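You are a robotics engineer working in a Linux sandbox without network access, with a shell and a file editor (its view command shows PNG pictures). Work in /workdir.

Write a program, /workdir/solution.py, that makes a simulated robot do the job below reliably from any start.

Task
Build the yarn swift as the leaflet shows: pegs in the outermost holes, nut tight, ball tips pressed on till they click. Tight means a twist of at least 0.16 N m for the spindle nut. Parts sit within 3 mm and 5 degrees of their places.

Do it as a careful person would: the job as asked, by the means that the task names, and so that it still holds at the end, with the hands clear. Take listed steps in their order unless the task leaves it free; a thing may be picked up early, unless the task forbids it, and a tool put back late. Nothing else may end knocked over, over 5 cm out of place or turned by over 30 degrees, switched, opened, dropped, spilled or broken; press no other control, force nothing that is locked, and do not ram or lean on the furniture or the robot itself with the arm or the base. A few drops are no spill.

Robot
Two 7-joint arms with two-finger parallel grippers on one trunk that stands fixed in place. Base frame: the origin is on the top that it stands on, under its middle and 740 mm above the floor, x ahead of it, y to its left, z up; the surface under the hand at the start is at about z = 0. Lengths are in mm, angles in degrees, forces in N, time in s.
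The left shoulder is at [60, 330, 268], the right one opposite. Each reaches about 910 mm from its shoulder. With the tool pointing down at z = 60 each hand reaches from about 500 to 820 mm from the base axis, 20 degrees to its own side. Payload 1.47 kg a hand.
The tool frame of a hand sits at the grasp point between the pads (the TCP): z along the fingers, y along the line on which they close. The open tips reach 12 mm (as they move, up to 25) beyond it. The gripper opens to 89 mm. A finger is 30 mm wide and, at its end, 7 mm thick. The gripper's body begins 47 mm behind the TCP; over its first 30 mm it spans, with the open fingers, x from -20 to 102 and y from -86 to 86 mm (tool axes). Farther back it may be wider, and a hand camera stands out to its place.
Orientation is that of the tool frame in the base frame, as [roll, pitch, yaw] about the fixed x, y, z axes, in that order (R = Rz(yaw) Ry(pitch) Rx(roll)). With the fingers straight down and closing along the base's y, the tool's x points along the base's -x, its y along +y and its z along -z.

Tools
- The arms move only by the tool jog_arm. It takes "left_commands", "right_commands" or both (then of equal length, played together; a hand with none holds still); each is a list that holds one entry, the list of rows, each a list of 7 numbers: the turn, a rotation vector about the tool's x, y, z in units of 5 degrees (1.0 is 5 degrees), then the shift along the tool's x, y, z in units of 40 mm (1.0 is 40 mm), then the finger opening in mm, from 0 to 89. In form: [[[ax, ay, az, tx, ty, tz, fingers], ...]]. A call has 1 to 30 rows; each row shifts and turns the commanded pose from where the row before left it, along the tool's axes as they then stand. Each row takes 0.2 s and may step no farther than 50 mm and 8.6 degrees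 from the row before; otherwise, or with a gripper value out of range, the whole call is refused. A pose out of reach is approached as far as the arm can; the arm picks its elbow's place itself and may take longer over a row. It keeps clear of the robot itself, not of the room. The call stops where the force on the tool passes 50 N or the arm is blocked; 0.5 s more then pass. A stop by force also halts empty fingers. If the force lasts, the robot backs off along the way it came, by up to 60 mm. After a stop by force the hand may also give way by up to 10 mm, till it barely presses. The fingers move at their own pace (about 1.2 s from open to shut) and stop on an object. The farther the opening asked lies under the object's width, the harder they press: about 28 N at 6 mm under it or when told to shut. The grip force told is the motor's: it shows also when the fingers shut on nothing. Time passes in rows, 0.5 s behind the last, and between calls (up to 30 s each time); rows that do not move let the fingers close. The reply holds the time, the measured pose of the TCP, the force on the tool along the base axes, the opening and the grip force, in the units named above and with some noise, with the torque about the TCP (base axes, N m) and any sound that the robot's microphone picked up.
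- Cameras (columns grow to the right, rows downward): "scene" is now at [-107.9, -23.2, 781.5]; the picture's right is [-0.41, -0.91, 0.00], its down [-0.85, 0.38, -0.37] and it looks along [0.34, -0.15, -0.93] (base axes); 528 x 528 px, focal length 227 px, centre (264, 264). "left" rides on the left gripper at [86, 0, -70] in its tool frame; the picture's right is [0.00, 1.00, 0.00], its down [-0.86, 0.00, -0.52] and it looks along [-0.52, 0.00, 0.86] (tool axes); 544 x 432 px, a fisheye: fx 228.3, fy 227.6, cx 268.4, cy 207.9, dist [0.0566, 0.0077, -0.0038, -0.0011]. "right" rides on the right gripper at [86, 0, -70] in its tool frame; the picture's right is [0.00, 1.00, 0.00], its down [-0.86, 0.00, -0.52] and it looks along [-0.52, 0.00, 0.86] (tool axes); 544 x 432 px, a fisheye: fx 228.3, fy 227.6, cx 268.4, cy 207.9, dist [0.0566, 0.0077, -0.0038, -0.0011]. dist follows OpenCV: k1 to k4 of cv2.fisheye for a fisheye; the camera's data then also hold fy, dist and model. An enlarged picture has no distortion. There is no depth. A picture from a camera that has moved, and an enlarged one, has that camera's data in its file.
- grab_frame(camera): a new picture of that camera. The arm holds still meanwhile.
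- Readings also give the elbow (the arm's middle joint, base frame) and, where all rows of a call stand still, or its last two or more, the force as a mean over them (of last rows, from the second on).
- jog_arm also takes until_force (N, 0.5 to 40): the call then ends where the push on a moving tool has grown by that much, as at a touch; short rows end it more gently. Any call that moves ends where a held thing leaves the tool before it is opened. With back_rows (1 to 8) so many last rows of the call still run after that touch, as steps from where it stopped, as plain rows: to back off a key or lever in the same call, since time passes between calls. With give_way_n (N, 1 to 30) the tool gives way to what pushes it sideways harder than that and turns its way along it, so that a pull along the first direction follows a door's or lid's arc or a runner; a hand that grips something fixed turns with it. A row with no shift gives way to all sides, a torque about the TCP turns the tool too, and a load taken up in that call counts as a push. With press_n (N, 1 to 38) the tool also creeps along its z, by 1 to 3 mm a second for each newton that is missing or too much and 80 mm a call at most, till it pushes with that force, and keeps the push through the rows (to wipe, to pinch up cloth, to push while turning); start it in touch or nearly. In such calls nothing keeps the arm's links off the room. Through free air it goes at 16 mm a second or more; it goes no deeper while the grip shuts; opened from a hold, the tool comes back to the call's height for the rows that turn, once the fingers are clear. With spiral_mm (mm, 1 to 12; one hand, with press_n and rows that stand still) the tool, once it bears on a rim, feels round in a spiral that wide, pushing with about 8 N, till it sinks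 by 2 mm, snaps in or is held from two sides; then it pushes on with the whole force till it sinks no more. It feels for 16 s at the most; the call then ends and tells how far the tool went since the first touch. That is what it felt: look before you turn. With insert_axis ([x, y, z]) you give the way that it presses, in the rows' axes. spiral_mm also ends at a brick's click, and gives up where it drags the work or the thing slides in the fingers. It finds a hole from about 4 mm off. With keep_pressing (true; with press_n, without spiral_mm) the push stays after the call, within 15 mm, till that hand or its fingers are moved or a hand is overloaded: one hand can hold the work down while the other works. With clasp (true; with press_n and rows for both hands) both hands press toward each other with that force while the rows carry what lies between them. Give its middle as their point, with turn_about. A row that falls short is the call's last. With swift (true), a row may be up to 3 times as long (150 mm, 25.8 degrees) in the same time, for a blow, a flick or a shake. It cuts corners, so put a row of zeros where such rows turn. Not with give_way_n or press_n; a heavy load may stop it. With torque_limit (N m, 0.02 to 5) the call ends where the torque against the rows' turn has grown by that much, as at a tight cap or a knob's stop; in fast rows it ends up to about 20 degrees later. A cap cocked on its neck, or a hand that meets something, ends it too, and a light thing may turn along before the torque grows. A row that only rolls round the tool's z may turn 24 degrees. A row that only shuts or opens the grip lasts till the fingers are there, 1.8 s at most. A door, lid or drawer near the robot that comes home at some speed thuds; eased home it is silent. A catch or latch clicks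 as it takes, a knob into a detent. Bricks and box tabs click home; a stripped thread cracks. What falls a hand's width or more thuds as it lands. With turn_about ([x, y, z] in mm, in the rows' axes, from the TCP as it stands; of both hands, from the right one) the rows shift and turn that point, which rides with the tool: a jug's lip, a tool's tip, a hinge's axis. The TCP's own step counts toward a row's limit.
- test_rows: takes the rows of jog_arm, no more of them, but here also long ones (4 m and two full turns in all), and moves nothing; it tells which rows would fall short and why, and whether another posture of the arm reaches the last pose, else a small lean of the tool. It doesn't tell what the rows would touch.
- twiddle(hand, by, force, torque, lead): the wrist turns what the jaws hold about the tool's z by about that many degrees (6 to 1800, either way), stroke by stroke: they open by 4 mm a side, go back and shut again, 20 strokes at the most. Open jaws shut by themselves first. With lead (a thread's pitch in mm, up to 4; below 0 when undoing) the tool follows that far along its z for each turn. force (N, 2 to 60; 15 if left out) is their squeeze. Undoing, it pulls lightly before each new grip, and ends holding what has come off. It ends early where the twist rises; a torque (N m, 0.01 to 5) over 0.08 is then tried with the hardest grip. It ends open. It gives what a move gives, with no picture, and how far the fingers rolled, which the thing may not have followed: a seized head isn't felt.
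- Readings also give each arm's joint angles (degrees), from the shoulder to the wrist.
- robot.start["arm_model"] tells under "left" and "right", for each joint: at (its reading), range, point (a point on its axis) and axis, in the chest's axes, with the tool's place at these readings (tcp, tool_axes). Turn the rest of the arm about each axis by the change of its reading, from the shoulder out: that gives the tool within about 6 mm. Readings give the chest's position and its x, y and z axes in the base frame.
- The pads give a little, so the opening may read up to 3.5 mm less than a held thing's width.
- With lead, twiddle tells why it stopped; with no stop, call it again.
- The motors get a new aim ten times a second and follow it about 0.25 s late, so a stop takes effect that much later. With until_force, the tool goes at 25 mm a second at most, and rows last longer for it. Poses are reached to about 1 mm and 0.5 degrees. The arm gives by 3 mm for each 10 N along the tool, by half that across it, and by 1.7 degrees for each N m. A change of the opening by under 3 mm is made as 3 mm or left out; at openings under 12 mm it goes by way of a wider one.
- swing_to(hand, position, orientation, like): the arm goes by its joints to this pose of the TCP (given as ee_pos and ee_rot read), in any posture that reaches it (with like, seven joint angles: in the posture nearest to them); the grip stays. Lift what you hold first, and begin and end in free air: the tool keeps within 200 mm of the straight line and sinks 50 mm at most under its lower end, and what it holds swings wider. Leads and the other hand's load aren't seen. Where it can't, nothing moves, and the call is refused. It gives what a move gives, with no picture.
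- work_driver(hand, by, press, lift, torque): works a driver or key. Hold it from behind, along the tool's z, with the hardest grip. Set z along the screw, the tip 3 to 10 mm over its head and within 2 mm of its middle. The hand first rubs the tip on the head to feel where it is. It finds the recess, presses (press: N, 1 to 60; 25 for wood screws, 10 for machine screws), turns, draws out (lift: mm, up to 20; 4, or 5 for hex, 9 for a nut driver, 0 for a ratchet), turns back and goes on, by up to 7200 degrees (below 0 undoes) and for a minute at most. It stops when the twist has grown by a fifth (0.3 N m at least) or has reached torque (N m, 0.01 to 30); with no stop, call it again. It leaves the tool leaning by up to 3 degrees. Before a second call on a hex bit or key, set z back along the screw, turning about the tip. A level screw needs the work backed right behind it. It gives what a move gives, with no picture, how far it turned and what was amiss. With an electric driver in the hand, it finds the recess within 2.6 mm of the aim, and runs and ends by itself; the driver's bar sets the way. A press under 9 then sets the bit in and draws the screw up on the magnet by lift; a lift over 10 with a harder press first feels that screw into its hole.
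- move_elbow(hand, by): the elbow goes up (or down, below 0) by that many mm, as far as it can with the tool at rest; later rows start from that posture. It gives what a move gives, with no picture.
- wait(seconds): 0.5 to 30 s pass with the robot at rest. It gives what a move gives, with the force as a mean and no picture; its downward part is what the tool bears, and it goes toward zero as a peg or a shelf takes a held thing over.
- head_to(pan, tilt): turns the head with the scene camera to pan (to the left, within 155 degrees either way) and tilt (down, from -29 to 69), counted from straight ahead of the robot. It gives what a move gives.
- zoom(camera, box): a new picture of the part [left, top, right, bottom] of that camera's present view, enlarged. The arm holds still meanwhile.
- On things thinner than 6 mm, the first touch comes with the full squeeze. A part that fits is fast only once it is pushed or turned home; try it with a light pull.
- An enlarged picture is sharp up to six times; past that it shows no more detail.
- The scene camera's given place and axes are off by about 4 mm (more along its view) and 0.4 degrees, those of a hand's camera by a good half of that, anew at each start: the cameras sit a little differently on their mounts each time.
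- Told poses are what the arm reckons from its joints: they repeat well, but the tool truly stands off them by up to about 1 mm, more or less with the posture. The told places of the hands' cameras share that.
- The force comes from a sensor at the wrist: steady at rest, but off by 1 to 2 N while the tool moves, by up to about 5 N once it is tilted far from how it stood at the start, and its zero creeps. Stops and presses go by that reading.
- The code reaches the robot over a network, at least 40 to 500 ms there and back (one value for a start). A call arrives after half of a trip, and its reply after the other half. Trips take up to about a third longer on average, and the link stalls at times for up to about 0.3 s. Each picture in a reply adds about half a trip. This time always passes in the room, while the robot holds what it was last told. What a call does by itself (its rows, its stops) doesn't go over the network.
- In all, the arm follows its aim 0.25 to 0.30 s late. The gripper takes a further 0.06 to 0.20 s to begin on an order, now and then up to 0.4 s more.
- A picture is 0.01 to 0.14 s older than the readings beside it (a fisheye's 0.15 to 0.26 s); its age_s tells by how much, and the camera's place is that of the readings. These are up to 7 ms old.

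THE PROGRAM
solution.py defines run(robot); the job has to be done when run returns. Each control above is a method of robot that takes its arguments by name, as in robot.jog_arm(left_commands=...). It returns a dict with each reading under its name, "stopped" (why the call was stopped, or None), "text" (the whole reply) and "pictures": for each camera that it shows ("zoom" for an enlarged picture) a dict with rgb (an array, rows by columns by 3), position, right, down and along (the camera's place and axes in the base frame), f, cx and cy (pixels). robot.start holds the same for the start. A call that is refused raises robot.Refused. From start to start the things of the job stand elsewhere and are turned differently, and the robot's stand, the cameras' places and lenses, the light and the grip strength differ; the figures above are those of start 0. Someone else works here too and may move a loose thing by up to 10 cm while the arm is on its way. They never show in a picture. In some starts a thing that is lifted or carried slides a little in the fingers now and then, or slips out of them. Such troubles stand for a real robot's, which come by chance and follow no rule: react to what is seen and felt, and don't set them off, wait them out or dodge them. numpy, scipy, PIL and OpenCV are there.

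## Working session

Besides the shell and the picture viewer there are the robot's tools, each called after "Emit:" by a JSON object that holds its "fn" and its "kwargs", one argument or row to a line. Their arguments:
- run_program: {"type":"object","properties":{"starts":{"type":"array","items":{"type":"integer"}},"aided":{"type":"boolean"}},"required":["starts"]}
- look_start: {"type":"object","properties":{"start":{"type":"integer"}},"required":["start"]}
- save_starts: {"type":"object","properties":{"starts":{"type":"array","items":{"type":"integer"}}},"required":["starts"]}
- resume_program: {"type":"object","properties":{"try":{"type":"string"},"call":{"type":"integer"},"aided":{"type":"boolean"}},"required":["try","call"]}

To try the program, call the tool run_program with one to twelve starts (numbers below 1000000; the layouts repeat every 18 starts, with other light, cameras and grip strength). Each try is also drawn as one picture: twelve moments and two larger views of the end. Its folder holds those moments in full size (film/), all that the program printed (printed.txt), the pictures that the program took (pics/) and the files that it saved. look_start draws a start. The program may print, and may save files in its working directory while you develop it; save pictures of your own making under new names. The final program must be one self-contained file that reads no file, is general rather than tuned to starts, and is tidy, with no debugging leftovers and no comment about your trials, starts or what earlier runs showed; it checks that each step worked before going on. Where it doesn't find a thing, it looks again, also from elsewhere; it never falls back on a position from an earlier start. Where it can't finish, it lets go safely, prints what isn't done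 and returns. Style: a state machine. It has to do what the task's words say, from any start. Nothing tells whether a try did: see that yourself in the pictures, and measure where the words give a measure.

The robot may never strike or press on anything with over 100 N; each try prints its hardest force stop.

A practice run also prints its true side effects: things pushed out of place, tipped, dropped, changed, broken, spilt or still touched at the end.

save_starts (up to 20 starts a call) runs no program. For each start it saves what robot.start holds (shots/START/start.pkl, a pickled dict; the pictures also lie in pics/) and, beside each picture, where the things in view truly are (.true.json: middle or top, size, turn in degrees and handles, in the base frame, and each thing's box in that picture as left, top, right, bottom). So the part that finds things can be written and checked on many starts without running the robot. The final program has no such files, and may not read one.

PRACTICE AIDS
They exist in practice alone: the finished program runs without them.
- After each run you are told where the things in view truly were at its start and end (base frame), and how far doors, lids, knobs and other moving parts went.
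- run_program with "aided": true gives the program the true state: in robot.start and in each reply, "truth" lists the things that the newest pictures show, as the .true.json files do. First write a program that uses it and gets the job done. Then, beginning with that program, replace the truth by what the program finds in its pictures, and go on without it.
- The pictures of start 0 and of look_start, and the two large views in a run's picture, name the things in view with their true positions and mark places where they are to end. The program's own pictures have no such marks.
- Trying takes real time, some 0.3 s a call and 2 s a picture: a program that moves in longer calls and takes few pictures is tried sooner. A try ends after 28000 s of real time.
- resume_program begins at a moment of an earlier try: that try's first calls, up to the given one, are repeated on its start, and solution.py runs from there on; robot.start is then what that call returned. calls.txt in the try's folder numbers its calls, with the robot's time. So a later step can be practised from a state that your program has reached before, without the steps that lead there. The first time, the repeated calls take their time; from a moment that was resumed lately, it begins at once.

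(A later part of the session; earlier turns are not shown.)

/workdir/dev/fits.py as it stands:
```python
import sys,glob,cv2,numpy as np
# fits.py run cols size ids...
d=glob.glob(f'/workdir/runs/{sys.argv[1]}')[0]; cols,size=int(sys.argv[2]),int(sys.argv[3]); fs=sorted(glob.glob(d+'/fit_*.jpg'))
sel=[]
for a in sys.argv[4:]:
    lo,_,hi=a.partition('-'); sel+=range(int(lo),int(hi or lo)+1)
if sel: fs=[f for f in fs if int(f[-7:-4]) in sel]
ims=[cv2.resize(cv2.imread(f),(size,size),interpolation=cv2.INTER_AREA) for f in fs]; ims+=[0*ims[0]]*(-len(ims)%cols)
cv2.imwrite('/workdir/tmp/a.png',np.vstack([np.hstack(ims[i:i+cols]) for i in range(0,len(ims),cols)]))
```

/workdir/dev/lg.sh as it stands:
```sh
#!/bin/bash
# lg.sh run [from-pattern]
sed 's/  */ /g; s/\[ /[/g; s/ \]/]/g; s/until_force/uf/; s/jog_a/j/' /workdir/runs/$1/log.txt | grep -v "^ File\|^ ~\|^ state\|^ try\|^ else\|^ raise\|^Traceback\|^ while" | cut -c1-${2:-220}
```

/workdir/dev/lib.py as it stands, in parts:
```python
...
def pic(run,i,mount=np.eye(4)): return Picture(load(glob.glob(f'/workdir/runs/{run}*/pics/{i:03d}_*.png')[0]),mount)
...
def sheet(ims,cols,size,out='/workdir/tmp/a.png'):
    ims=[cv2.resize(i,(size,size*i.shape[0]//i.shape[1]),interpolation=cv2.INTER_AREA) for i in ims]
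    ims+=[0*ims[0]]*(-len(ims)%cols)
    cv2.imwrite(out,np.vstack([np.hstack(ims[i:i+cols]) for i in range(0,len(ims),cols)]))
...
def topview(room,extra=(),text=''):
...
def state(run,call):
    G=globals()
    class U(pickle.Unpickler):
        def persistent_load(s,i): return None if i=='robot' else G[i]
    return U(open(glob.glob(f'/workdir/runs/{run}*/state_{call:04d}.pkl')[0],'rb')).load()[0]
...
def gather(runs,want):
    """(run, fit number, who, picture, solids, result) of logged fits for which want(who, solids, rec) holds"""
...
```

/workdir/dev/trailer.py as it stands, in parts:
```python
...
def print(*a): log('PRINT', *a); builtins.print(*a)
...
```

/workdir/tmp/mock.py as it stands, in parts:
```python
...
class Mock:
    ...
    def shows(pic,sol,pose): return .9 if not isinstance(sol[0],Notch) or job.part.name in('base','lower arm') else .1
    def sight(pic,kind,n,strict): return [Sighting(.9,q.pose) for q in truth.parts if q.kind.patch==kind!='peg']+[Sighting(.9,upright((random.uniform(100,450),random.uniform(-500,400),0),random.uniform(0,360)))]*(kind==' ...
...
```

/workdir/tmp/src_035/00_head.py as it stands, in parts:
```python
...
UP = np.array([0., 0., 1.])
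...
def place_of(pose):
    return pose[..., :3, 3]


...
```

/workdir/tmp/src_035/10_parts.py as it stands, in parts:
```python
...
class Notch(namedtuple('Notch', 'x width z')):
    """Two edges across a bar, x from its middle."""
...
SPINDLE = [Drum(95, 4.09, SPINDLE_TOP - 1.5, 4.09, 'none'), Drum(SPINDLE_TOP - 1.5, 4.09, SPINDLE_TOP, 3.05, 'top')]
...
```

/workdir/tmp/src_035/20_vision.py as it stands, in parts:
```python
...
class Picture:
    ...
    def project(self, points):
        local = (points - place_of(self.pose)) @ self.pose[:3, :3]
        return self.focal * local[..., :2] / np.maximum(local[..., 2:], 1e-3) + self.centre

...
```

```bash
cd /workdir; dev/lg.sh 036_start48 200 | grep -v "fit_rest" | head -90
```

```text
STATE survey call 0 built 0 
 1 3s swing l [457.2 359. 478.3] [-179.4 1.6 -59.7] F [0.4 -0.3 0.3] T [3 5 0] w 88.8 0.0
 2 6s swing l [185.7 546.9 560.] [-179.9 -0.1 60.] F [0.2 -0.1 0.] T [1 2 0] w 88.8 0.2
 3 10s swing r [309.9 -630.1 430.] [179.9 0. -0.1] F [0.1 -0.2 -0.1] T [4 1 1] w 88.8 0.1
 5 12s swing r [395.2 -387.2 433.9] [179.9 0. 0.1] F [-0.1 -0.1 0.2] T [3 -1 0] w 88.8 0.0
 6 14s swing r [309.6 -180. 429.6] [-180. -0.1 0.1] F [0.1 -0.2 0.3] T [3 3 0] w 88.8 0.1
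 8 16s swing r [327.9 -399.4 499.5] [180. 0. -30.2] F [0.1 -0.3 0.3] T [5 3 -1] w 88.8 0.0
 9 18s swing r [184.4 -546.4 560.3] [179.9 -0.1 -60.] F [0.5 0.1 0.1] T [-1 8 -1] w 88.8 0.1
 10 20s swing l [309.8 269.6 430.] [179.9 -0.1 -0.2] F [-0.2 -0.2 0.] T [3 -3 -1] w 88.8 0.0
STATE plan_site call 11 built 0 
 12 31s swing l [185.4 547.1 559.6] [179.7 0.1 60.1] F [0.3 -0.2 0.1] T [2 5 -1] w 88.8 0.1
STATE choose call 12 built 0 
STATE approach call 12 built 0 base
 13 37s swing r [328.8 -414.3 370.] [178.3 7.5 -6.6] F [0.1 0. 0.1] T [0 2 0] w 88.8 0.0
 14 39s swing r [249.9 -246.1 155.4] [-180. 15.3 48.8] F [0.3 0.1 0.1] T [0 4 0] w 88.8 0.1
 15 41s j r 2 [249.9 -246.6 156.2] [180. 15.1 48.9] F [0.4 -0.4 0.] T [5 5 -3] w 22.0 0.1
 fit 1 fitted sup 0.62 n 420 at [243.5 -250.6 1.6] d [-0.4 1.9 1.6] [0. 0. 0.1]
 shows 0.44
 fit 2 fitted sup 0.51 n 240 at [244.3 -249.3 1.9] d [1.1 1.8 1.9] [0. 0. 0.1]
 shows 0.25
TROUBLE the base is not where it was seen
PRINT the base is not where it was seen
STATE recover call 16 built 0 base
 17 42s j r 1 [249.9 -246.6 156.1] [180. 15.1 48.9] F [0.4 -0.4 0.1] T [6 6 -3] w 22.0 0.0
STATE search call 17 built 0 
 18 44s swing r [309.6 -250.9 430.3] [-179.8 -0.1 0.3] F [0.2 -0.1 -0.1] T [1 4 0] w 22.0 0.1
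STATE plan_site call 19 built 0 
STATE choose call 19 built 0 
STATE approach call 19 built 0 base
 20 51s swing r [250.2 -246.2 155.6] [-179.9 15.1 48.9] F [0.1 -0.3 0.3] T [4 2 -1] w 22.0 0.0
 21 53s j r 2 [250.5 -246.2 155.9] [-179.9 15. 48.8] F [0.2 0.1 0.4] T [0 3 0] w 22.0 0.1
 fit 8 fitted sup 0.58 n 452 at [243.8 -250. 2.3] d [1.7 -0.4 2.3] [0. 0. -0.1]
 shows 0.34
 fit 9 fitted sup 0.54 n 271 at [246.1 -245.7 2.3] d [6.5 -0.5 2.3] [0. 0. -0.1]
 shows 0.46
STATE plan_site call 22 built 0 foot
 23 55s swing r [328. -417. 370.3] [178.8 7.1 -7.2] F [0.3 -0.2 -0.2] T [2 6 0] w 22.0 0.1
 24 57s swing r [184.6 -546.4 560.3] [-179.8 0. -59.9] F [0.7 0.1 0.1] T [-1 11 -1] w 22.0 0.0
STATE choose call 24 built 0 foot
STATE approach call 24 built 0 base
 25 60s swing l [329.7 401.4 370.7] [-178.2 7.4 3.2] F [0.3 -0.5 0.2] T [6 4 0] w 88.8 0.0
 26 62s swing l [237.6 232.5 155.4] [179.9 15.1 -55.8] F [0.2 -0.5 0.] T [6 3 0] w 88.8 0.1
 27 64s j l 2 [238.1 233.3 155.8] [-180. 15.1 -55.9] F [0.2 -0.5 0.3] T [8 3 0] w 22.8 0.1
 fit 10 fitted sup 0.41 n 429 at [234.8 238.3 0.8] d [0.9 0.3 0.8] [0. 0. 0.4]
 shows 0.03
 fit 11 fitted sup 0.95 n 226 at [234.1 238.4 0.6] d [0.2 0.4 0.6] [0. 0. 0.4]
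 shows 1.00
STATE plan_site call 28 built 0 foot
 29 67s swing l [329. 404.4 370.1] [-178.6 7.3 3.6] F [0.3 -0.1 0.] T [3 4 -1] w 22.8 0.1
 30 69s swing l [184.9 546.3 560.6] [180. 0.1 60.3] F [0.2 -0.3 0.2] T [5 3 0] w 22.8 0.0
STATE choose call 30 built 0 foot
STATE approach call 30 built 0 base
 31 74s swing r [330.5 -410.2 370.5] [177.8 7.5 0.1] F [0.3 0.1 0.1] T [-1 4 0] w 22.0 0.1
 32 76s swing r [248.7 -239.8 156.] [179.9 15.3 64.1] F [0.3 -0.2 0.6] T [5 5 -1] w 22.0 0.0
 33 77s j r 2 [249.2 -239.8 156.3] [-180. 15.2 64.] F [0.3 -0.2 0.5] T [6 4 0] w 22.0 0.0
 fit 17 fitted sup 0.66 n 406 at [243.6 -249.8 3.2] d [2.5 -0.2 3.2] [0. 0. -0.1]
 shows 0.34
 fit 18 fitted sup 0.72 n 217 at [245.2 -246.7 4.1] d [5.9 -0.2 4.1] [0. 0. -0.1]
 shows 0.14
TROUBLE the base is not where it was seen
PRINT the base is not where it was seen
STATE recover call 34 built 0 base
 35 79s j r 1 [249.1 -239.8 156.3] [-180. 15.2 64.] F [0.3 -0.3 0.6] T [6 4 -1] w 22.0 0.1
STATE search call 35 built 0 
 36 81s swing r [310. -251.9 430.1] [-179.8 0.1 -0.1] F [0.2 -0.3 0.2] T [5 3 -1] w 22.0 0.0
STATE plan_site call 37 built 0 
STATE choose call 37 built 0 
STATE approach call 37 built 0 base
 38 88s swing r [249.9 -246.8 156.2] [179.9 15. 48.8] F [0.2 -0.2 0.4] T [3 6 -1] w 22.0 0.1
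 39 89s j r 2 [250.3 -246.7 156.2] [179.9 15.1 48.7] F [0.4 0.1 0.3] T [-1 6 0] w 22.0 0.1
 fit 24 fitted sup 0.56 n 453 at [244.1 -250.2 1.9] d [1.5 -0.3 1.9] [0. 0. -0.1]
 shows 0.32
 fit 25 fitted sup 0.54 n 273 at [246.5 -245.7 2.5] d [6.6 -0.5 2.5] [0. 0. -0.1]
 shows 0.50
STATE plan_site call 40 built 0 foot
 41 92s swing r [328.7 -416.9 370.5] [178.5 7.4 -7.1] F [0.4 -0.5 0.] T [7 6 -1] w 22.0 0.0
 42 94s swing r [184.7 -546.2 559.9] [-180. 0.1 -60.1] F [-0.1 0.1 -0.2] T [0 0 0] w 22.0 0.1
STATE choose call 42 built 0 foot
STATE approach call 42 built 0 base
 43 97s swing l [329.7 402.3 370.3] [-178.1 7.6 3.5] F [0.3 -0.6 -0.3] T [8 4 -1] w 22.8 0.1
 44 98s swing l [237.8 232.9 155.3] [-179.9 15.1 -55.7] F [0.3 -0.2 0.4] T [2 4 1] w 22.8 0.1
 45 100s j l 2 [238.2 233.1 155.7] [-180. 15. -55.6] F [0.5 -0.2 0.5] T [2 6 1] w 22.8 0.0
 fit 26 fitted sup 0.42 n 428 at [234.9 238.1 0.6] d [0.8 -0.3 0.6] [0. 0. 0.]
 shows 0.01
 fit 27 fitted sup 0.93 n 222 at [234.2 238.1 0.5] d [0.1 -0.3 0.5] [0. 0. 0.]
 shows 1.00
STATE plan_site call 46 built 0 foot
 47 102s swing l [328.7 404.6 370.3] [-178.5 7.3 3.8] F [0.5 -0.8 0.1] T [11 8 -2] w 22.8 0.0
 48 104s swing l [185.1 546.7 560.1] [179.9 -0.2 60.1] F [0.3 -0.2 0.1] T [2 6 0] w 22.8 0.1
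STATE choose call 48 built 0 foot
```

```bash
cd /workdir && dev/lg.sh 036_start45 200 | grep -v "fit_rest" | awk '/built 6/{p=1} p' | head -70
```

```text
STATE choose call 172 built 6 upper arm
STATE approach call 172 built 6 washer
 173 270s swing l [304.3 93.7 199.3] [-179.9 -0.1 -60.2] F [0.1 0.3 0.1] T [-5 1 -2] w 46.3 0.2
 174 272s swing l [109.9 -140.4 95.3] [-180. 0.4 -74.7] F [-0.2 0.5 0.3] T [-7 -4 -1] w 46.3 0.1
 175 273s j l 2 [110.6 -139.8 95.1] [-179.8 -0.1 -75.1] F [-0.1 0.4 0.2] T [-5 -2 -2] w 46.3 0.1
 fit 44 fitted sup 0.94 n 150 at [112.8 -140.7 0.] d [2.3 -0.9 0.] [0. 0. 0.]
STATE pick call 176 built 6 washer
 177 274s j l 1 [113. -140.3 70.8] [-179.8 -0.1 -75.1] F [0. 0.5 0.3] T [-6 -1 -1] w 46.3 0.0
 178 276s j l 6 {'uf': 8} [112.8 -140.6 35.8] [-179.8 -0.1 -75.1] F [0. 0.4 0.3] T [-5 0 -1] w 46.3 0.0
 179 277s j l 1 [112.7 -140.4 37.7] [-179.8 -0.1 -75.1] F [0. 0.4 0.1] T [-6 0 -1] w 46.3 0.0
 180 278s j l 2 [112.9 -140.4 29.3] [-179.8 -0.1 -75.1] F [0.1 0.3 0.3] T [-3 1 -1] w 46.3 0.1
 181 280s j l 2 [112.7 -140.7 26.2] [-179.8 -0.1 -75.1] F [0. 0.2 0.3] T [-2 0 -2] w 46.3 0.0
 182 281s j l 2 [112.7 -140.8 26.3] [-179.8 -0.1 -75.1] F [-0.1 0.2 0.5] T [-2 0 -2] w 31.2 27.6
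 fit 45 measure_load sup 0.98 n 110 at [112.3 -140.8 -0.] d [-0.1 -0.5 0.] [0. 0. 0.]
 184 283s j l 6 [112.6 -140.5 49.6] [-179.8 -0.1 -75.1] F [-0.2 0.3 -0.1] T [-3 -2 -1] w 31.2 27.8
 185 285s j l 4 [112.5 -140.8 96.5] [-179.8 -0.1 -75.1] F [-0.1 0.3 0.1] T [-4 -2 -2] w 31.2 27.8
STATE bring call 185 built 6 washer
 186 287s swing l [320.8 112.3 200.3] [-179.3 -0.1 -29.7] F [0. 0.3 0.3] T [-4 -1 -1] w 0.0 22.4 heard: thud stopped (left hand): the held thing left the tool; the commanded pose is now the measured o
TROUBLE the left arm was stopped: stopped (left hand): the held thing left the tool; the commanded pose is now the measured one
PRINT the left arm was stopped: stopped (left hand): the held thing left the tool; the commanded pose is now the measured one
STATE recover call 186 built 6 washer
 187 289s j l 2 [319.7 111.8 200.1] [-179.3 -0.1 -29.7] F [-0.2 0.3 0.4] T [-4 -3 -1] w 45.5 0.0
 188 290s j l 1 [319.7 111.8 200.1] [-179.3 -0.1 -29.7] F [0. 0.3 0.3] T [-3 -1 -1] w 45.5 0.1
STATE search call 188 built 6 
 189 292s swing l [400.3 391.6 392.] [-179.6 -0.2 15.3] F [-0.1 0.1 0.4] T [1 -2 -1] w 45.5 0.0
 190 294s swing l [184.1 546.9 560.3] [179.9 -0.2 59.9] F [0. 0.1 0.2] T [-1 -1 -1] w 45.5 0.0
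 191 296s swing r [309.9 -140.3 430.5] [179.8 -0.1 0.3] F [0. 0.5 0.] T [-8 -1 0] w 88.9 0.0
STATE survey call 192 built 6 
 193 297s swing r [249.9 -240. 430.] [180. -0.2 0.2] F [0. 0.2 0.] T [-4 -1 -1] w 88.9 0.1
 195 299s swing r [309.9 -330.6 559.7] [-180. -0.2 0.3] F [-0.1 0.5 -0.2] T [-8 -3 0] w 88.9 0.0
 196 301s swing l [335.2 355.6 499.] [-179.9 0.2 30.1] F [0. 0.4 0.2] T [-6 0 -1] w 45.5 0.0
 197 303s swing l [249.6 109.9 430.2] [-179.9 0.1 -0.2] F [-0.1 0.4 0.5] T [-4 -2 0] w 45.5 0.0
 199 306s swing l [318. 295.3 431.9] [180. 0.2 -0.1] F [0. 0.1 0.2] T [-1 0 -1] w 45.5 0.0
 200 307s swing l [250. 460. 430.1] [179.9 0.1 -0.1] F [-0.1 0.3 0.4] T [-3 -2 0] w 45.5 0.0
 202 310s swing l [250. 810.2 430.] [179.8 -0.1 -0.1] F [-0.2 0.5 0.4] T [-7 -3 -1] w 45.2 0.0
STATE choose call 203 built 6 
 204 313s swing l [184.9 547. 560.3] [-179.8 0.1 59.8] F [0. 0.3 0.3] T [-5 0 -1] w 45.5 0.1
TROUBLE the washer cannot be brought to its place
PRINT the washer cannot be brought to its place
STATE recover call 204 built 6 
 205 316s j l 1 [184.9 546.9 560.3] [-179.8 0.1 59.8] F [-0.1 0.5 0.4] T [-7 -2 -1] w 45.5 0.1
STATE choose call 205 built 6 
TROUBLE the washer cannot be brought to its place
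PRINT the washer cannot be brought to its place
STATE recover call 205 built 6 
 206 320s j l 1 [184.9 547. 560.3] [-179.8 0.1 59.8] F [-0.1 0.4 0.3] T [-6 -1 -1] w 45.5 0.1
STATE choose call 206 built 6 
TROUBLE the washer cannot be brought to its place
PRINT the washer cannot be brought to its place
STATE recover call 206 built 6 
 207 324s j l 1 [184.9 546.9 560.3] [-179.8 0.1 59.8] F [0. 0.3 0.3] T [-5 0 -1] w 45.5 0.1
STATE choose call 207 built 6 
TROUBLE the washer cannot be brought to its place
PRINT the washer cannot be brought to its place
STATE recover call 207 built 6 
 208 327s j l 1 [184.9 547. 560.3] [-179.8 0.1 59.8] F [-0.1 0.4 0.4] T [-6 -2 -1] w 45.5 0.0
STATE choose call 208 built 6 
TROUBLE the washer cannot be brought to its place
PRINT the washer cannot be brought to its place
STATE recover call 208 built 6 
 209 330s j l 1 [184.9 547. 560.3] [-179.8 0.1 59.8] F [-0.2 0.3 0.3] T [-5 -3 -1] w 45.5 0.1
STATE choose call 209 built 6 
TROUBLE the washer cannot be brought to its place
PRINT the washer cannot be brought to its place
STATE recover call 209 built 6 
 210 334s j l 1 [184.9 546.9 560.3] [-179.8 0.1 59.8] F [-0.3 0.3 0.2] T [-5 -4 -1] w 45.5 0.1
STATE choose call 210 built 6 
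TROUBLE the washer cannot be brought to its place
PRINT the washer cannot be brought to its place
STATE recover call 210 built 6 
```

View /workdir/runs/036_start48/film.png

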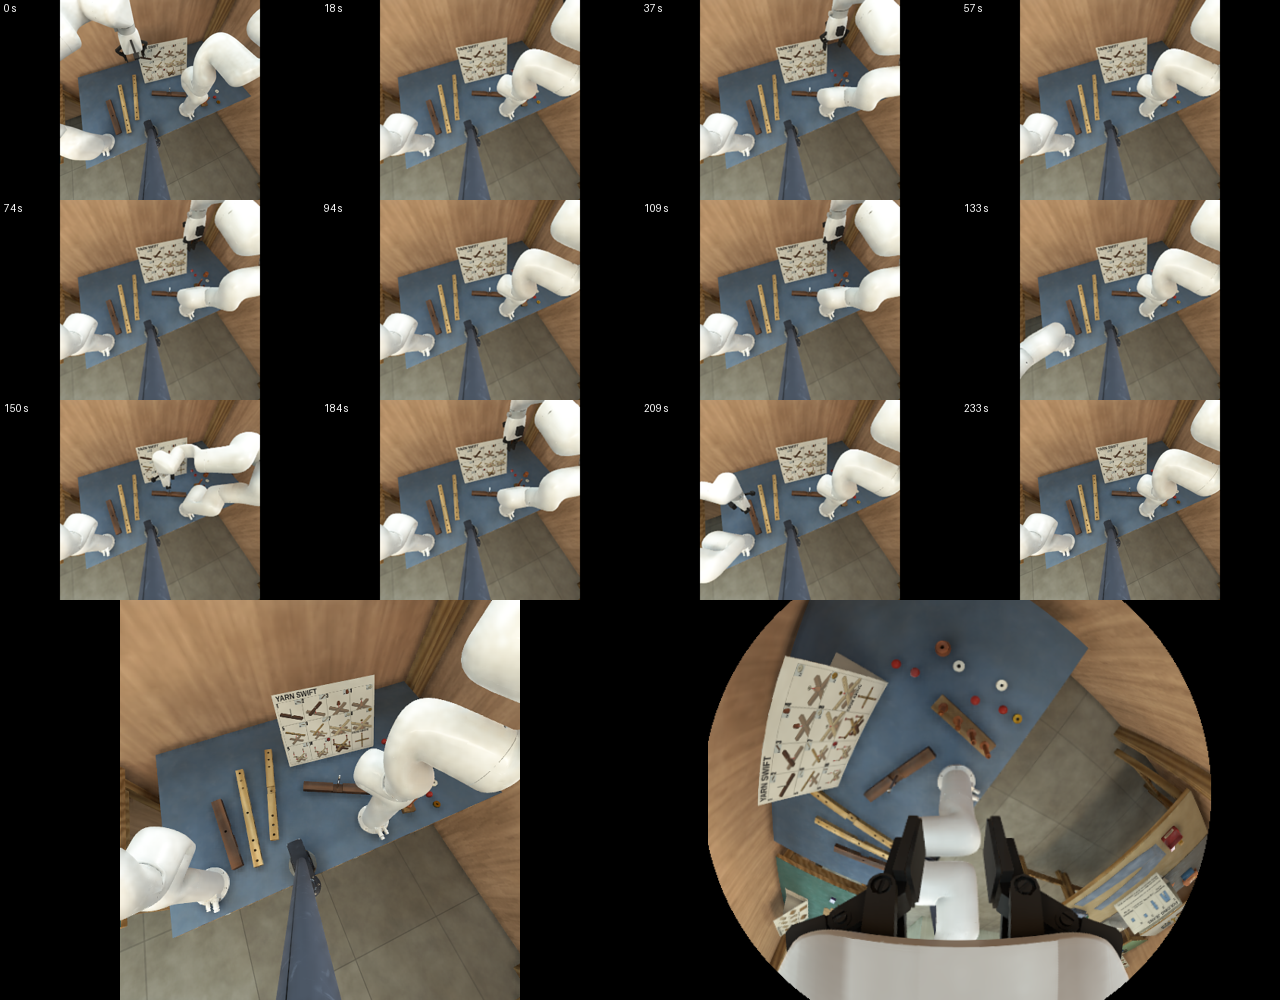

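```bash
cd /workdir && python3 dev/fits.py 036_start48 3 430 1 2 10 11 17 18; grep -h -A1 "fitted sup" runs/03[356]*/log.txt | grep -B1 shows | awk '/fitted/{s=$5;n=$7} /shows/{printf "%s/%s/%s  ", s,n,$2}' | fold -w 200
```

```text
0.86/394/0.84  0.86/394/1.00  0.45/250/0.07  0.93/163/1.00  0.52/249/0.00  0.90/171/1.00  0.90/261/0.90  0.90/261/1.00  0.52/249/0.00  0.95/152/1.00  0.51/247/0.00  0.93/161/1.00  0.71/358/0.83  0.71/
358/0.66  0.43/248/0.03  0.93/161/1.00  0.51/246/0.00  0.87/163/1.00  0.87/245/0.89  0.87/245/1.00  0.51/247/0.00  0.88/161/1.00  0.81/365/0.93  0.81/365/0.81  0.47/256/0.14  0.99/169/1.00  0.51/259/0
.00  0.85/178/1.00  0.86/272/0.88  0.86/272/1.00  0.53/253/0.00  0.88/168/1.00  0.88/363/0.95  0.88/363/0.82  0.46/256/0.01  0.99/167/1.00  0.51/264/0.00  0.81/182/1.00  0.85/280/0.88  0.85/280/1.00  
0.46/268/0.00  0.90/168/1.00  0.90/356/0.98  0.90/356/0.86  0.46/255/0.01  0.96/167/1.00  0.52/249/0.00  0.91/168/1.00  0.86/260/0.91  0.86/260/1.00  0.52/250/0.00  0.93/165/1.00  0.86/373/0.89  0.86/
373/0.99  0.45/252/0.00  0.98/165/1.00  0.51/247/0.00  0.93/153/1.00  0.83/272/0.90  0.83/272/1.00  0.51/247/0.00  0.93/152/1.00  0.83/400/0.95  0.83/400/0.82  0.46/251/0.13  0.94/163/1.00  0.81/264/0
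.88  0.81/264/1.00  0.51/249/0.00  0.86/168/0.80  0.83/362/1.00  0.83/362/0.80  0.45/254/0.00  0.92/165/1.00  0.52/256/0.00  0.87/176/0.72  0.81/270/0.86  0.81/270/1.00  0.52/249/0.00  0.92/155/1.00  
0.77/365/0.98  0.77/365/0.93  0.45/254/0.00  1.00/167/1.00  0.48/256/0.13  1.00/167/1.00  0.51/263/0.00  0.86/180/1.00  0.91/267/0.94  0.91/267/1.00  0.45/280/0.00  0.87/184/1.00  0.81/362/0.99  0.81/
362/0.77  0.46/254/0.01  0.99/166/1.00  0.52/251/0.00  0.93/166/1.00  0.88/266/0.84  0.88/266/1.00  0.46/266/0.00  0.94/166/1.00  0.83/357/0.90  0.83/357/1.00  0.44/248/0.00  0.99/161/1.00  0.89/268/0
.84  0.89/268/1.00  0.51/247/0.00  0.93/151/1.00  0.79/392/0.85  0.79/392/0.99  0.46/257/0.00  0.99/169/1.00  0.46/256/0.00  0.98/168/1.00  0.52/251/0.00  0.93/167/1.00  0.82/288/0.78  0.82/288/1.00  
0.80/288/0.84  0.80/288/1.00  0.52/249/0.00  0.94/164/1.00  0.81/418/0.95  0.81/418/0.91  0.40/281/0.13  1.00/157/1.00  0.51/247/0.00  0.94/162/1.00  0.94/249/0.92  0.94/249/1.00  0.51/245/0.00  0.96/
148/1.00  0.75/430/0.95  0.75/430/0.71  0.37/306/0.14  1.00/165/1.00  0.91/258/0.92  0.91/258/1.00  0.53/254/0.00  0.89/174/1.00  0.75/432/0.91  0.75/432/0.86  0.76/527/0.83  0.76/527/0.78  0.37/312/0
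.14  0.95/169/1.00  0.52/251/0.00  0.89/168/0.88  0.87/263/0.87  0.87/263/1.00  0.46/266/0.00  0.91/168/0.88  0.84/437/0.94  0.84/437/0.99  0.38/300/0.02  0.99/163/1.00  0.39/299/0.04  0.99/163/1.00  
0.38/298/0.01  0.99/165/1.00  0.38/300/0.03  1.00/165/1.00  0.51/245/0.00  0.95/155/1.00  0.81/260/0.85  0.81/260/1.00  0.51/247/0.00  0.96/153/1.00  0.85/431/0.95  0.85/431/0.84  0.42/300/0.13  1.00/
169/1.00  0.52/265/0.00  0.85/182/1.00  0.87/271/0.86  0.87/271/1.00  0.46/271/0.00  0.91/173/1.00  0.68/437/0.88  0.68/437/0.71  0.35/341/0.00  0.95/171/1.00  0.52/256/0.00  0.84/176/1.00  0.80/275/0
.77  0.80/275/1.00  0.47/271/0.00  0.87/173/1.00  0.74/424/0.83  0.74/424/0.69  0.37/304/0.13  0.99/161/1.00  0.51/247/0.00  0.95/158/1.00  0.90/258/0.87  0.90/258/1.00  0.51/247/0.00  0.94/151/1.00  
0.62/420/0.44  0.51/240/0.25  0.58/452/0.34  0.54/271/0.46  0.41/429/0.03  0.95/226/1.00  0.66/406/0.34  0.72/217/0.14  0.56/453/0.32  0.54/273/0.50  0.42/428/0.01  0.93/222/1.00  0.67/406/0.48  0.71/
217/0.20  0.55/453/0.36  0.52/270/0.52  0.41/428/0.01  0.94/225/1.00  0.65/406/0.36  0.71/217/0.45  0.54/455/0.27  0.53/274/0.46  0.42/428/0.03  0.94/226/1.00  0.66/406/0.27  0.75/217/0.39  0.54/451/0
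.34  0.53/272/0.47  0.41/428/0.02  0.96/228/1.00  0.69/406/0.35  0.74/217/0.45  0.75/431/1.00  0.75/431/0.81  0.37/297/0.00  0.97/163/1.00  0.51/245/0.00  0.93/151/1.00  0.83/254/0.79  0.83/254/1.00  
0.51/246/0.00  0.91/154/1.00  0.51/246/0.00  0.89/163/1.00  0.71/430/0.86  0.71/430/0.93  0.39/305/0.07  0.95/167/0.92  0.52/249/0.00  0.86/172/1.00  0.78/278/0.80  0.78/278/1.00  0.52/251/0.00  0.90/
163/1.00  0.82/427/0.90  0.82/427/0.96  0.41/299/0.13  1.00/167/1.00  0.52/262/0.00  0.87/182/1.00  0.87/277/0.84  0.87/277/1.00  0.46/274/0.00  0.90/176/1.00  0.89/438/0.84  0.89/438/0.96  0.37/306/0
.00  0.99/165/1.00  0.52/251/0.00  0.92/170/1.00  0.77/284/0.84  0.77/284/1.00  0.52/249/0.00  0.93/163/1.00  
```

View /workdir/tmp/a.png

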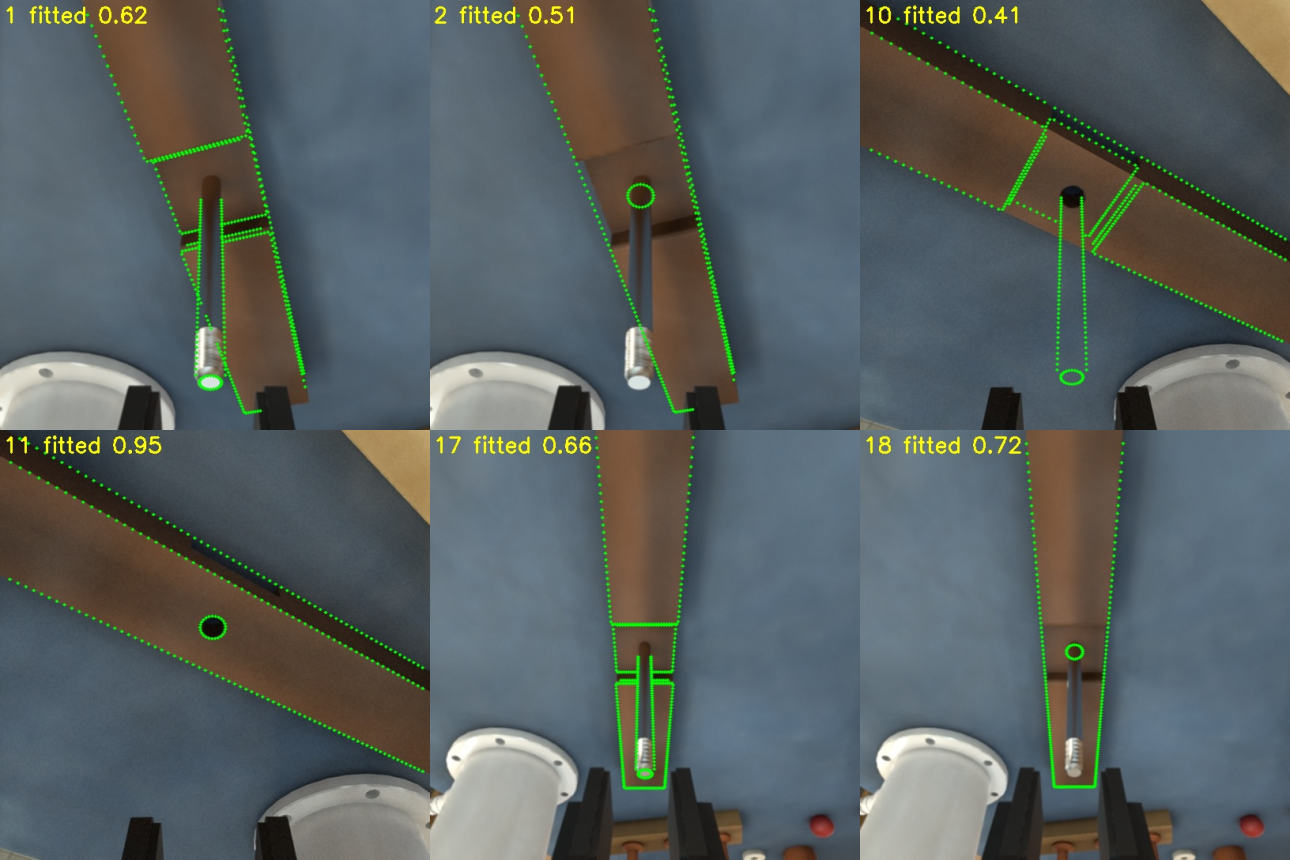

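```bash
cd /workdir && cat > tmp/q4.py <<'E'
exec(open('/workdir/dev/lib.py').read())
runs=sorted(glob.glob('/workdir/runs/03[36]*'))
G=gather(runs,lambda who,S,r: who=='fitted' and len(S)>4 and isinstance(S[-1],Drum) and S[-1].z1==115)
out=[]
for d,n,who,P,S,pose in G:
    out.append((round(shows(P,SPINDLE,pose),2),round(shows(P,[Notch(21.8,40,22)],pose),2),d,n))
for o in sorted(out): print(o,end=' ')
E
python3 tmp/q4.py
```

```text
(0.0, 0.0, '24', 11) (0.0, 0.0, '29', 11) (0.0, 0.0, '30', 11) (0.0, 0.0, '34', 11) (0.0, 0.0, '35', 11) (0.0, 0.0, '35', 19) (0.0, 0.0, '44', 11) (0.0, 0.0, '49', 11) (0.0, 0.0, '53', 11) (0.0, 0.01, '22', 11) (0.0, 0.01, '23', 11) (0.0, 0.01, '31', 11) (0.0, 0.01, '42', 21) (0.0, 0.02, '42', 11) (0.0, 0.03, '20', 11) (0.0, 0.03, '42', 23) (0.0, 0.04, '42', 15) (0.0, 0.07, '19', 11) (0.0, 0.07, '50', 11) (0.0, 0.13, '28', 11) (0.0, 0.13, '30', 15) (0.0, 0.13, '36', 11) (0.0, 0.13, '43', 11) (0.0, 0.13, '45', 11) (0.0, 0.13, '51', 11) (0.0, 0.14, '21', 11) (0.0, 0.14, '38', 11) (0.0, 0.14, '39', 18) (0.01, 0.01, '48', 26) (0.01, 0.02, '48', 74) (0.01, 0.03, '48', 10) (0.01, 0.03, '48', 58) (0.02, 0.01, '48', 42) (0.66, 0.83, '20', 1) (0.66, 0.83, '20', 2) (0.69, 0.83, '45', 1) (0.69, 0.83, '45', 2) (0.7, 0.48, '48', 33) (0.71, 0.35, '48', 81) (0.71, 0.88, '44', 1) (0.71, 0.88, '44', 2) (0.71, 0.95, '38', 1) (0.71, 0.95, '38', 2) (0.74, 0.27, '48', 65) (0.77, 0.36, '48', 49) (0.77, 0.99, '31', 1) (0.77, 0.99, '31', 2) (0.78, 0.83, '39', 8) (0.78, 0.83, '39', 9) (0.8, 1.0, '29', 1) (0.8, 1.0, '29', 2) (0.81, 0.93, '21', 1) (0.81, 0.93, '21', 2) (0.81, 1.0, '49', 1) (0.81, 1.0, '49', 2) (0.82, 0.34, '48', 17) (0.82, 0.95, '22', 1) (0.82, 0.95, '22', 2) (0.82, 0.95, '28', 1) (0.82, 0.95, '28', 2) (0.84, 0.95, '43', 1) (0.84, 0.95, '43', 2) (0.85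, 0.34, '48', 72) (0.86, 0.91, '39', 1) (0.86, 0.91, '39', 2) (0.86, 0.98, '23', 1) (0.86, 0.98, '23', 2) (0.87, 0.32, '48', 24) (0.9, 0.36, '48', 40) (0.91, 0.95, '36', 1) (0.91, 0.95, '36', 2) (0.93, 0.86, '50', 1) (0.93, 0.86, '50', 2) (0.93, 0.98, '30', 1) (0.93, 0.98, '30', 2) (0.94, 0.34, '48', 8) (0.96, 0.84, '53', 1) (0.96, 0.84, '53', 2) (0.96, 0.9, '51', 1) (0.96, 0.9, '51', 2) (0.98, 0.27, '48', 56) (0.98, 0.44, '48', 1) (0.99, 0.85, '35', 1) (0.99, 0.85, '35', 2) (0.99, 0.89, '24', 1) (0.99, 0.89, '24', 2) (0.99, 0.94, '42', 1) (0.99, 0.94, '42', 2) (1.0, 0.84, '19', 1) (1.0, 0.84, '19', 2) (1.0, 0.9, '34', 1) (1.0, 0.9, '34', 2) 
```

```bash
cd /workdir && cat > tmp/q5.py <<'E'
exec(open('/workdir/dev/lib.py').read())
job=state('036_start45',205); room=job.room
for p in room.parts: print(p.name,place_of(p.pose),p.fitted,len(p.misses))
cv2.imwrite('tmp/a.png',cv2.resize(topview(room),None,fx=2,fy=2))
E
python3 tmp/q5.py; ls runs/036_start45/pics | tail -12
```

```text
upper arm [303.24 341.73  70.  ] True 0
lower arm [303.24 341.73  70.  ] True 0
foot [303.24 341.73   0.  ] True 0
base [303.24 341.73   0.  ] True 0
leaflet [485.  197.8   0. ] False 0
rack [257.77  86.28   0.  ] False 0
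spacer [303.24 341.73  22.  ] True 0
nut [191.88 -38.3    0.  ] False 0
washer [303.24 341.73  62.  ] True 0
washer [ -14.3  -304.59    0.  ] False 1
ball [ 311.25 -120.8     0.  ] False 0
ball [146.88 -38.92   0.  ] False 0
ball [110.   -85.49   0.  ] False 0
ball [ 86.88 -33.92   0.  ] False 0
peg [340.61  72.33  22.  ] False 0
peg [285.38  81.63  22.  ] False 0
peg [230.16  90.92  22.  ] False 0
peg [174.94 100.22  22.  ] False 0
214_zoom.json
214_zoom.png
224_zoom.json
224_zoom.png
226_zoom.json
226_zoom.png
231_zoom.json
231_zoom.png
234_zoom.json
234_zoom.png
236_zoom.json
236_zoom.png
```

View /workdir/runs/036_start45/film.png

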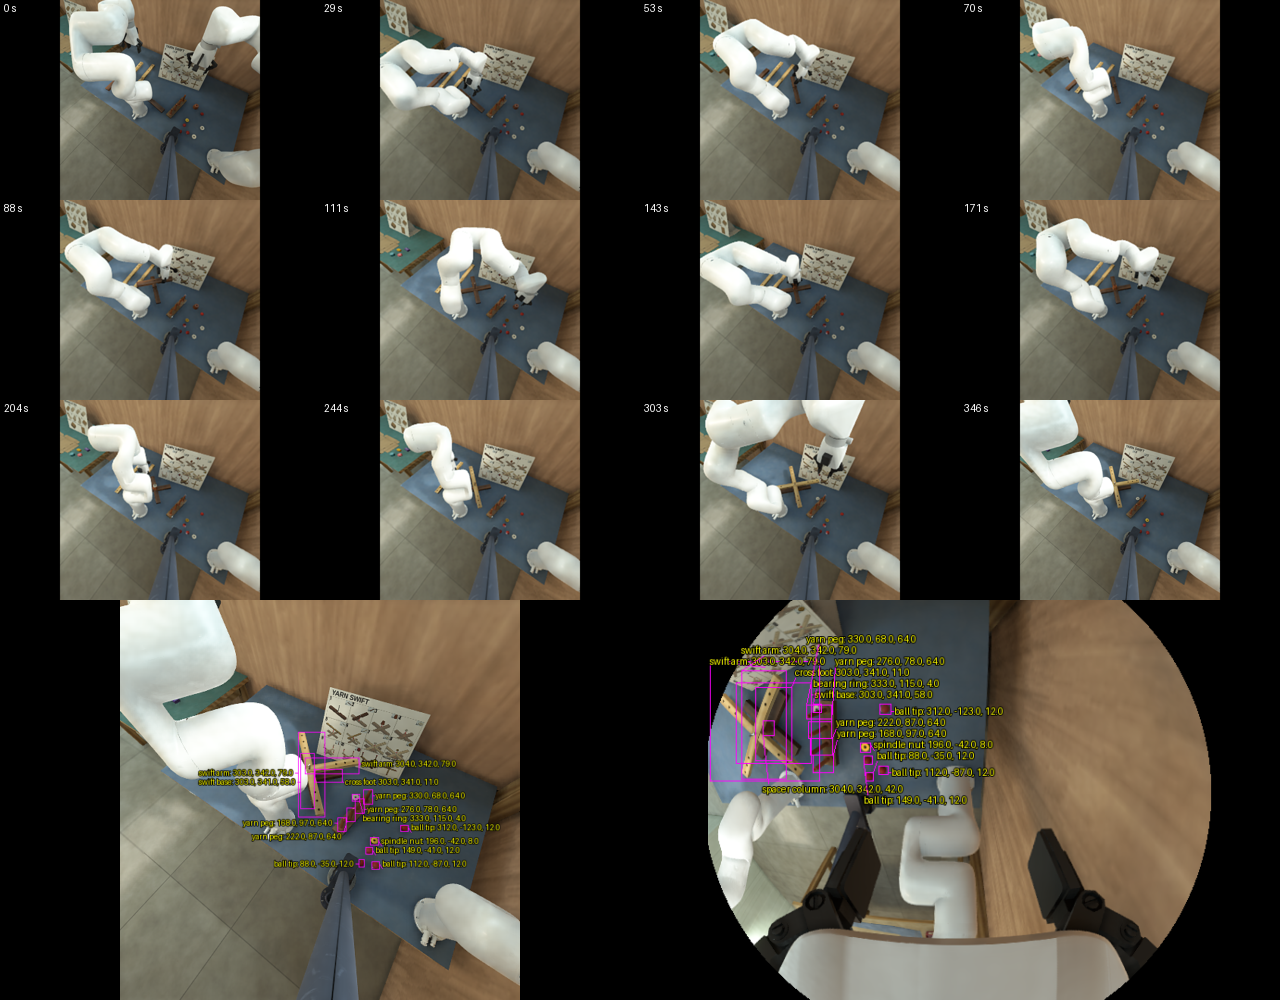

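```bash
cd /workdir && for d in runs/03[36]*; do r=${d#runs/}; dev/lg.sh $r 400 | grep -v fit_rest | awk -v r=$r '/^STATE/{st=$2" b"$6" "$7" "$8} /left the tool/&&!/TROUBLE|PRINT/{s=$0; sub(/ F .*/,"",s); print r, st, s, ($0~/thud/?"THUD":""); w=1} w&&/fit .* fitted/{print "      ->", $0; w=0} /^TROUBLE/&&!/left the tool/{print r, st, $0}' | cut -c1-170 | uniq | head -12; done
```

```text
033_start19 pick b5 upper arm  177 269s j l 7 [263.2 642.5 48.4] [179.9 0.1 -5.] 
      ->  fit 41 fitted sup 0.51 n 247 at [210.9 646.2 1.8] d [3.5 -1.3 1.8] [0. 0. -0.1]
033_start19 bring b6 washer   225 336s swing l [288.3 316.2 192.2] [179.8 6.8 20.7] THUD
      ->  fit 50 fitted sup 0.94 n 188 at [256.5 228.1 0.] d [-1.1 -1.2 0.] [0. 0. 0.]
033_start20 press_home b13 ball  TROUBLE the ball does not go home
033_start20 check b13 ball  TROUBLE the ball is not in its place
033_start20 push_in b13 ball  TROUBLE the ball has caught on an edge
033_start20 press_home b13 ball  TROUBLE the ball does not go home
033_start21 pick b7 nut   218 329s j l 4 [33.2 -169.6 99.1] [179.9 33. 29.9] 
      ->  fit 50 fitted sup 0.45 n 90 at [53.2 -203.9 0.] d [-5.7 4.4 0.] [0. 0. 0.]
033_start21 approach b7 nut  TROUBLE the nut is not where it was seen
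033_start21 search b7   TROUBLE swing_to was refused: it found no way there; nothing moved
033_start24 push_in b8 peg  TROUBLE the peg has caught on an edge
033_start24 push_in b9 peg  TROUBLE the peg has caught on an edge
033_start24 press_home b9 peg  TROUBLE the peg does not go home
033_start24 check b9 peg  TROUBLE the peg is not in its place
033_start24 approach b9 peg  TROUBLE the peg is not where it was seen
033_start29 pick b6 washer  TROUBLE the fingers did not close on the washer
033_start30 pick b1 foot   52 96s j r 6 [301.7 242.6 50.4] [-179.8 -0.1 4.4] 
      ->  fit 15 fitted sup 0.48 n 256 at [218.3 235.4 0.1] d [-15.6 -1.3 0.1] [0. 0. 0.6]
033_start30 push_in b9 peg  TROUBLE the peg has caught on an edge
033_start30 press_home b10 peg  TROUBLE the peg does not go home
033_start30 check b10 peg  TROUBLE the peg is not in its place
033_start30 approach b10 peg  TROUBLE the peg is not where it was seen
033_start31 pick b2 spacer  TROUBLE the fingers did not close on the spacer
033_start31 push_in b8 peg  TROUBLE the peg has caught on an edge
033_start34 pick b3 washer  TROUBLE the fingers did not close on the washer
033_start34 tighten b7 nut  TROUBLE the nut does not get tight
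033_start34 pick b8 peg  TROUBLE the peg is not in the fingers as it was taken
033_start34 push_in b9 peg  TROUBLE the peg has caught on an edge
033_start34 press_home b9 peg  TROUBLE the right hand was stopped: fell short
033_start35 thread_on b1 foot  TROUBLE the foot did not go over the spindle
033_start35 pick b2 spacer  TROUBLE the fingers did not close on the spacer
033_start35 bring b4 lower arm  203 308s swing l [262.6 477.1 98.2] [-179.8 0.3 11.] 
      ->  fit 43 fitted sup 0.80 n 288 at [199.2 465.2 4.6] d [9.3 -0.5 4.6] [0. 0. -0.1]
036_start36 bring b14 ball   593 1212s swing r [183.3 -625.5 166.5] [179.1 -0.1 -34.7] 
      ->  fit 97 fitted sup 0.97 n 64 at [158. -558. 0.] d [2.1 2. 0.] [0. 0. 0.]
036_start38 press_home b14 ball  TROUBLE the ball does not go home
036_start38 check b14 ball  TROUBLE the ball is not in its place
036_start39 pick b0 base   19 42s j l 4 [252.4 302.3 156.1] [-179.9 14.9 -11.1] 
      ->  fit 8 fitted sup 0.76 n 527 at [243.2 305.2 -1.8] d [0.8 1. -1.8] [0. 0. 0.]
036_start42 pick b1 foot   51 98s j r 6 [352.3 145.1 50.5] [180. -0.1 12.5] 
      ->  fit 15 fitted sup 0.39 n 299 at [288.7 132.1 0.5] d [5.4 -0.6 0.5] [0. 0. -0.]
036_start42 bring b1 foot  TROUBLE the foot is not in the fingers as it was taken
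036_start42 pick b1 foot  TROUBLE the right hand was stopped: stopped in row 6 (right hand): the force on the tool changed by as much as was asked; the commanded pose now
036_start43 pick b2 spacer   76 126s j r 6 [342.4 -623.2 72.7] [179.9 -0.1 0.2] 
      ->  fit 46 fitted sup 0.85 n 181 at [346.6 -623.8 0.] d [0. -0. 0.] [0. 0. 0.]
036_start43 bring b14 ball   606 949s swing r [333. -531.3 207.8] [179.3 -0.8 -46.7] THUD
      ->  fit 125 fitted sup 0.98 n 64 at [159.6 -655.1 0.] d [-2.9 -1.8 0.] [0. 0. 0.]
036_start43 pick b14 ball  TROUBLE the fingers did not close on the ball
036_start45 bring b6 washer   186 287s swing l [320.8 112.3 200.3] [-179.3 -0.1 -29.7] THUD
036_start45 choose b6   TROUBLE the washer cannot be brought to its place
036_start48 approach b0 base  TROUBLE the base is not where it was seen
036_start49 bring b5 upper arm  175 291s swing l [382.3 587. 207.2] [179.9 -0.2 5.8] THUD
      ->  fit 41 fitted sup 0.51 n 246 at [270.4 612.1 3.4] d [-4. -0.3 3.4] [0. 0. 0.2]
036_start49 bring b8 peg  TROUBLE the place for the peg is not where it was
036_start49 press_home b12 ball  TROUBLE the ball does not go home
036_start49 check b12 ball  TROUBLE the ball is not in its place
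036_start49 approach b15 ball  TROUBLE the ball is not where it was seen
036_start51 thread_on b3 washer  TROUBLE the washer did not go down to its place
036_start53 bring b7 nut   254 377s swing l [121.9 1.6 180.] [179. 26.7 -3.5] THUD
036_start53 bring b7 nut   303 456s swing l [280.4 -165.8 107.8] [179.8 -14.4 -137.3] 
      ->  fit 181 fitted sup 0.57 n 148 at [284.4 -195.2 0.] d [-0.1 -0. 0.] [0. 0. 0.]
```

```bash
cd /workdir && cat > tmp/q6.py <<'E'
exec(open('/workdir/dev/lib.py').read())
job=state('036_start45',205); room=job.room
ims=[]
for i in (224,226,231,234,236):
    P=pic('036_start45',i); S=sight(P,'washer',6,.3)
    print(i,place_of(P.pose),[(round(s.score,2),place_of(s.pose)[:2].round()) for s in S])
    im=P.rgb.astype(np.uint8)[...,::-1].copy()
    for s in S: cv2.circle(im,tuple(P.project(place_of(s.pose)+UP*6).astype(int)),18,(0,255,0),1)
    ims.append(im)
sheet(ims[:4],2,640)
E
python3 tmp/q6.py
```

```text
224 [ 396.3 -138.8  500.5] [(0.71, array([ 48., 283.])), (0.71, array([ 18., 299.])), (0.69, array([105., 349.])), (0.62, array([ 106., -306.])), (0.62, array([  82., -283.])), (0.61, array([ 70., 318.]))]
226 [ 336.2 -238.3  500.4] [(0.67, array([  99., -299.])), (0.67, array([  57., -279.])), (0.66, array([  34., -284.])), (0.63, array([ -14., -305.])), (0.61, array([ 108., -325.])), (0.6, array([  11., -299.]))]
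231 [335.4 110.  499.5] [(0.67, array([ 56., 284.])), (0.66, array([ 20., 295.])), (0.58, array([  61., -279.])), (0.57, array([  41., -282.])), (0.53, array([ 32., 413.])), (0.54, array([  20., -298.]))]
234 [335.7 460.1 499.4] [(0.61, array([-11., 348.])), (0.48, array([-41.,  84.])), (0.56, array([-28., 343.])), (0.45, array([-44., 104.])), (0.47, array([-45.,  67.])), (0.43, array([ -5., 250.]))]
236 [335.3 810.1 500.2] [(0.68, array([ 97., 362.])), (0.67, array([ 60., 381.])), (0.63, array([ 16., 354.])), (0.64, array([ 44., 379.])), (0.58, array([ 50., 308.])), (0.66, array([105., 344.]))]
```

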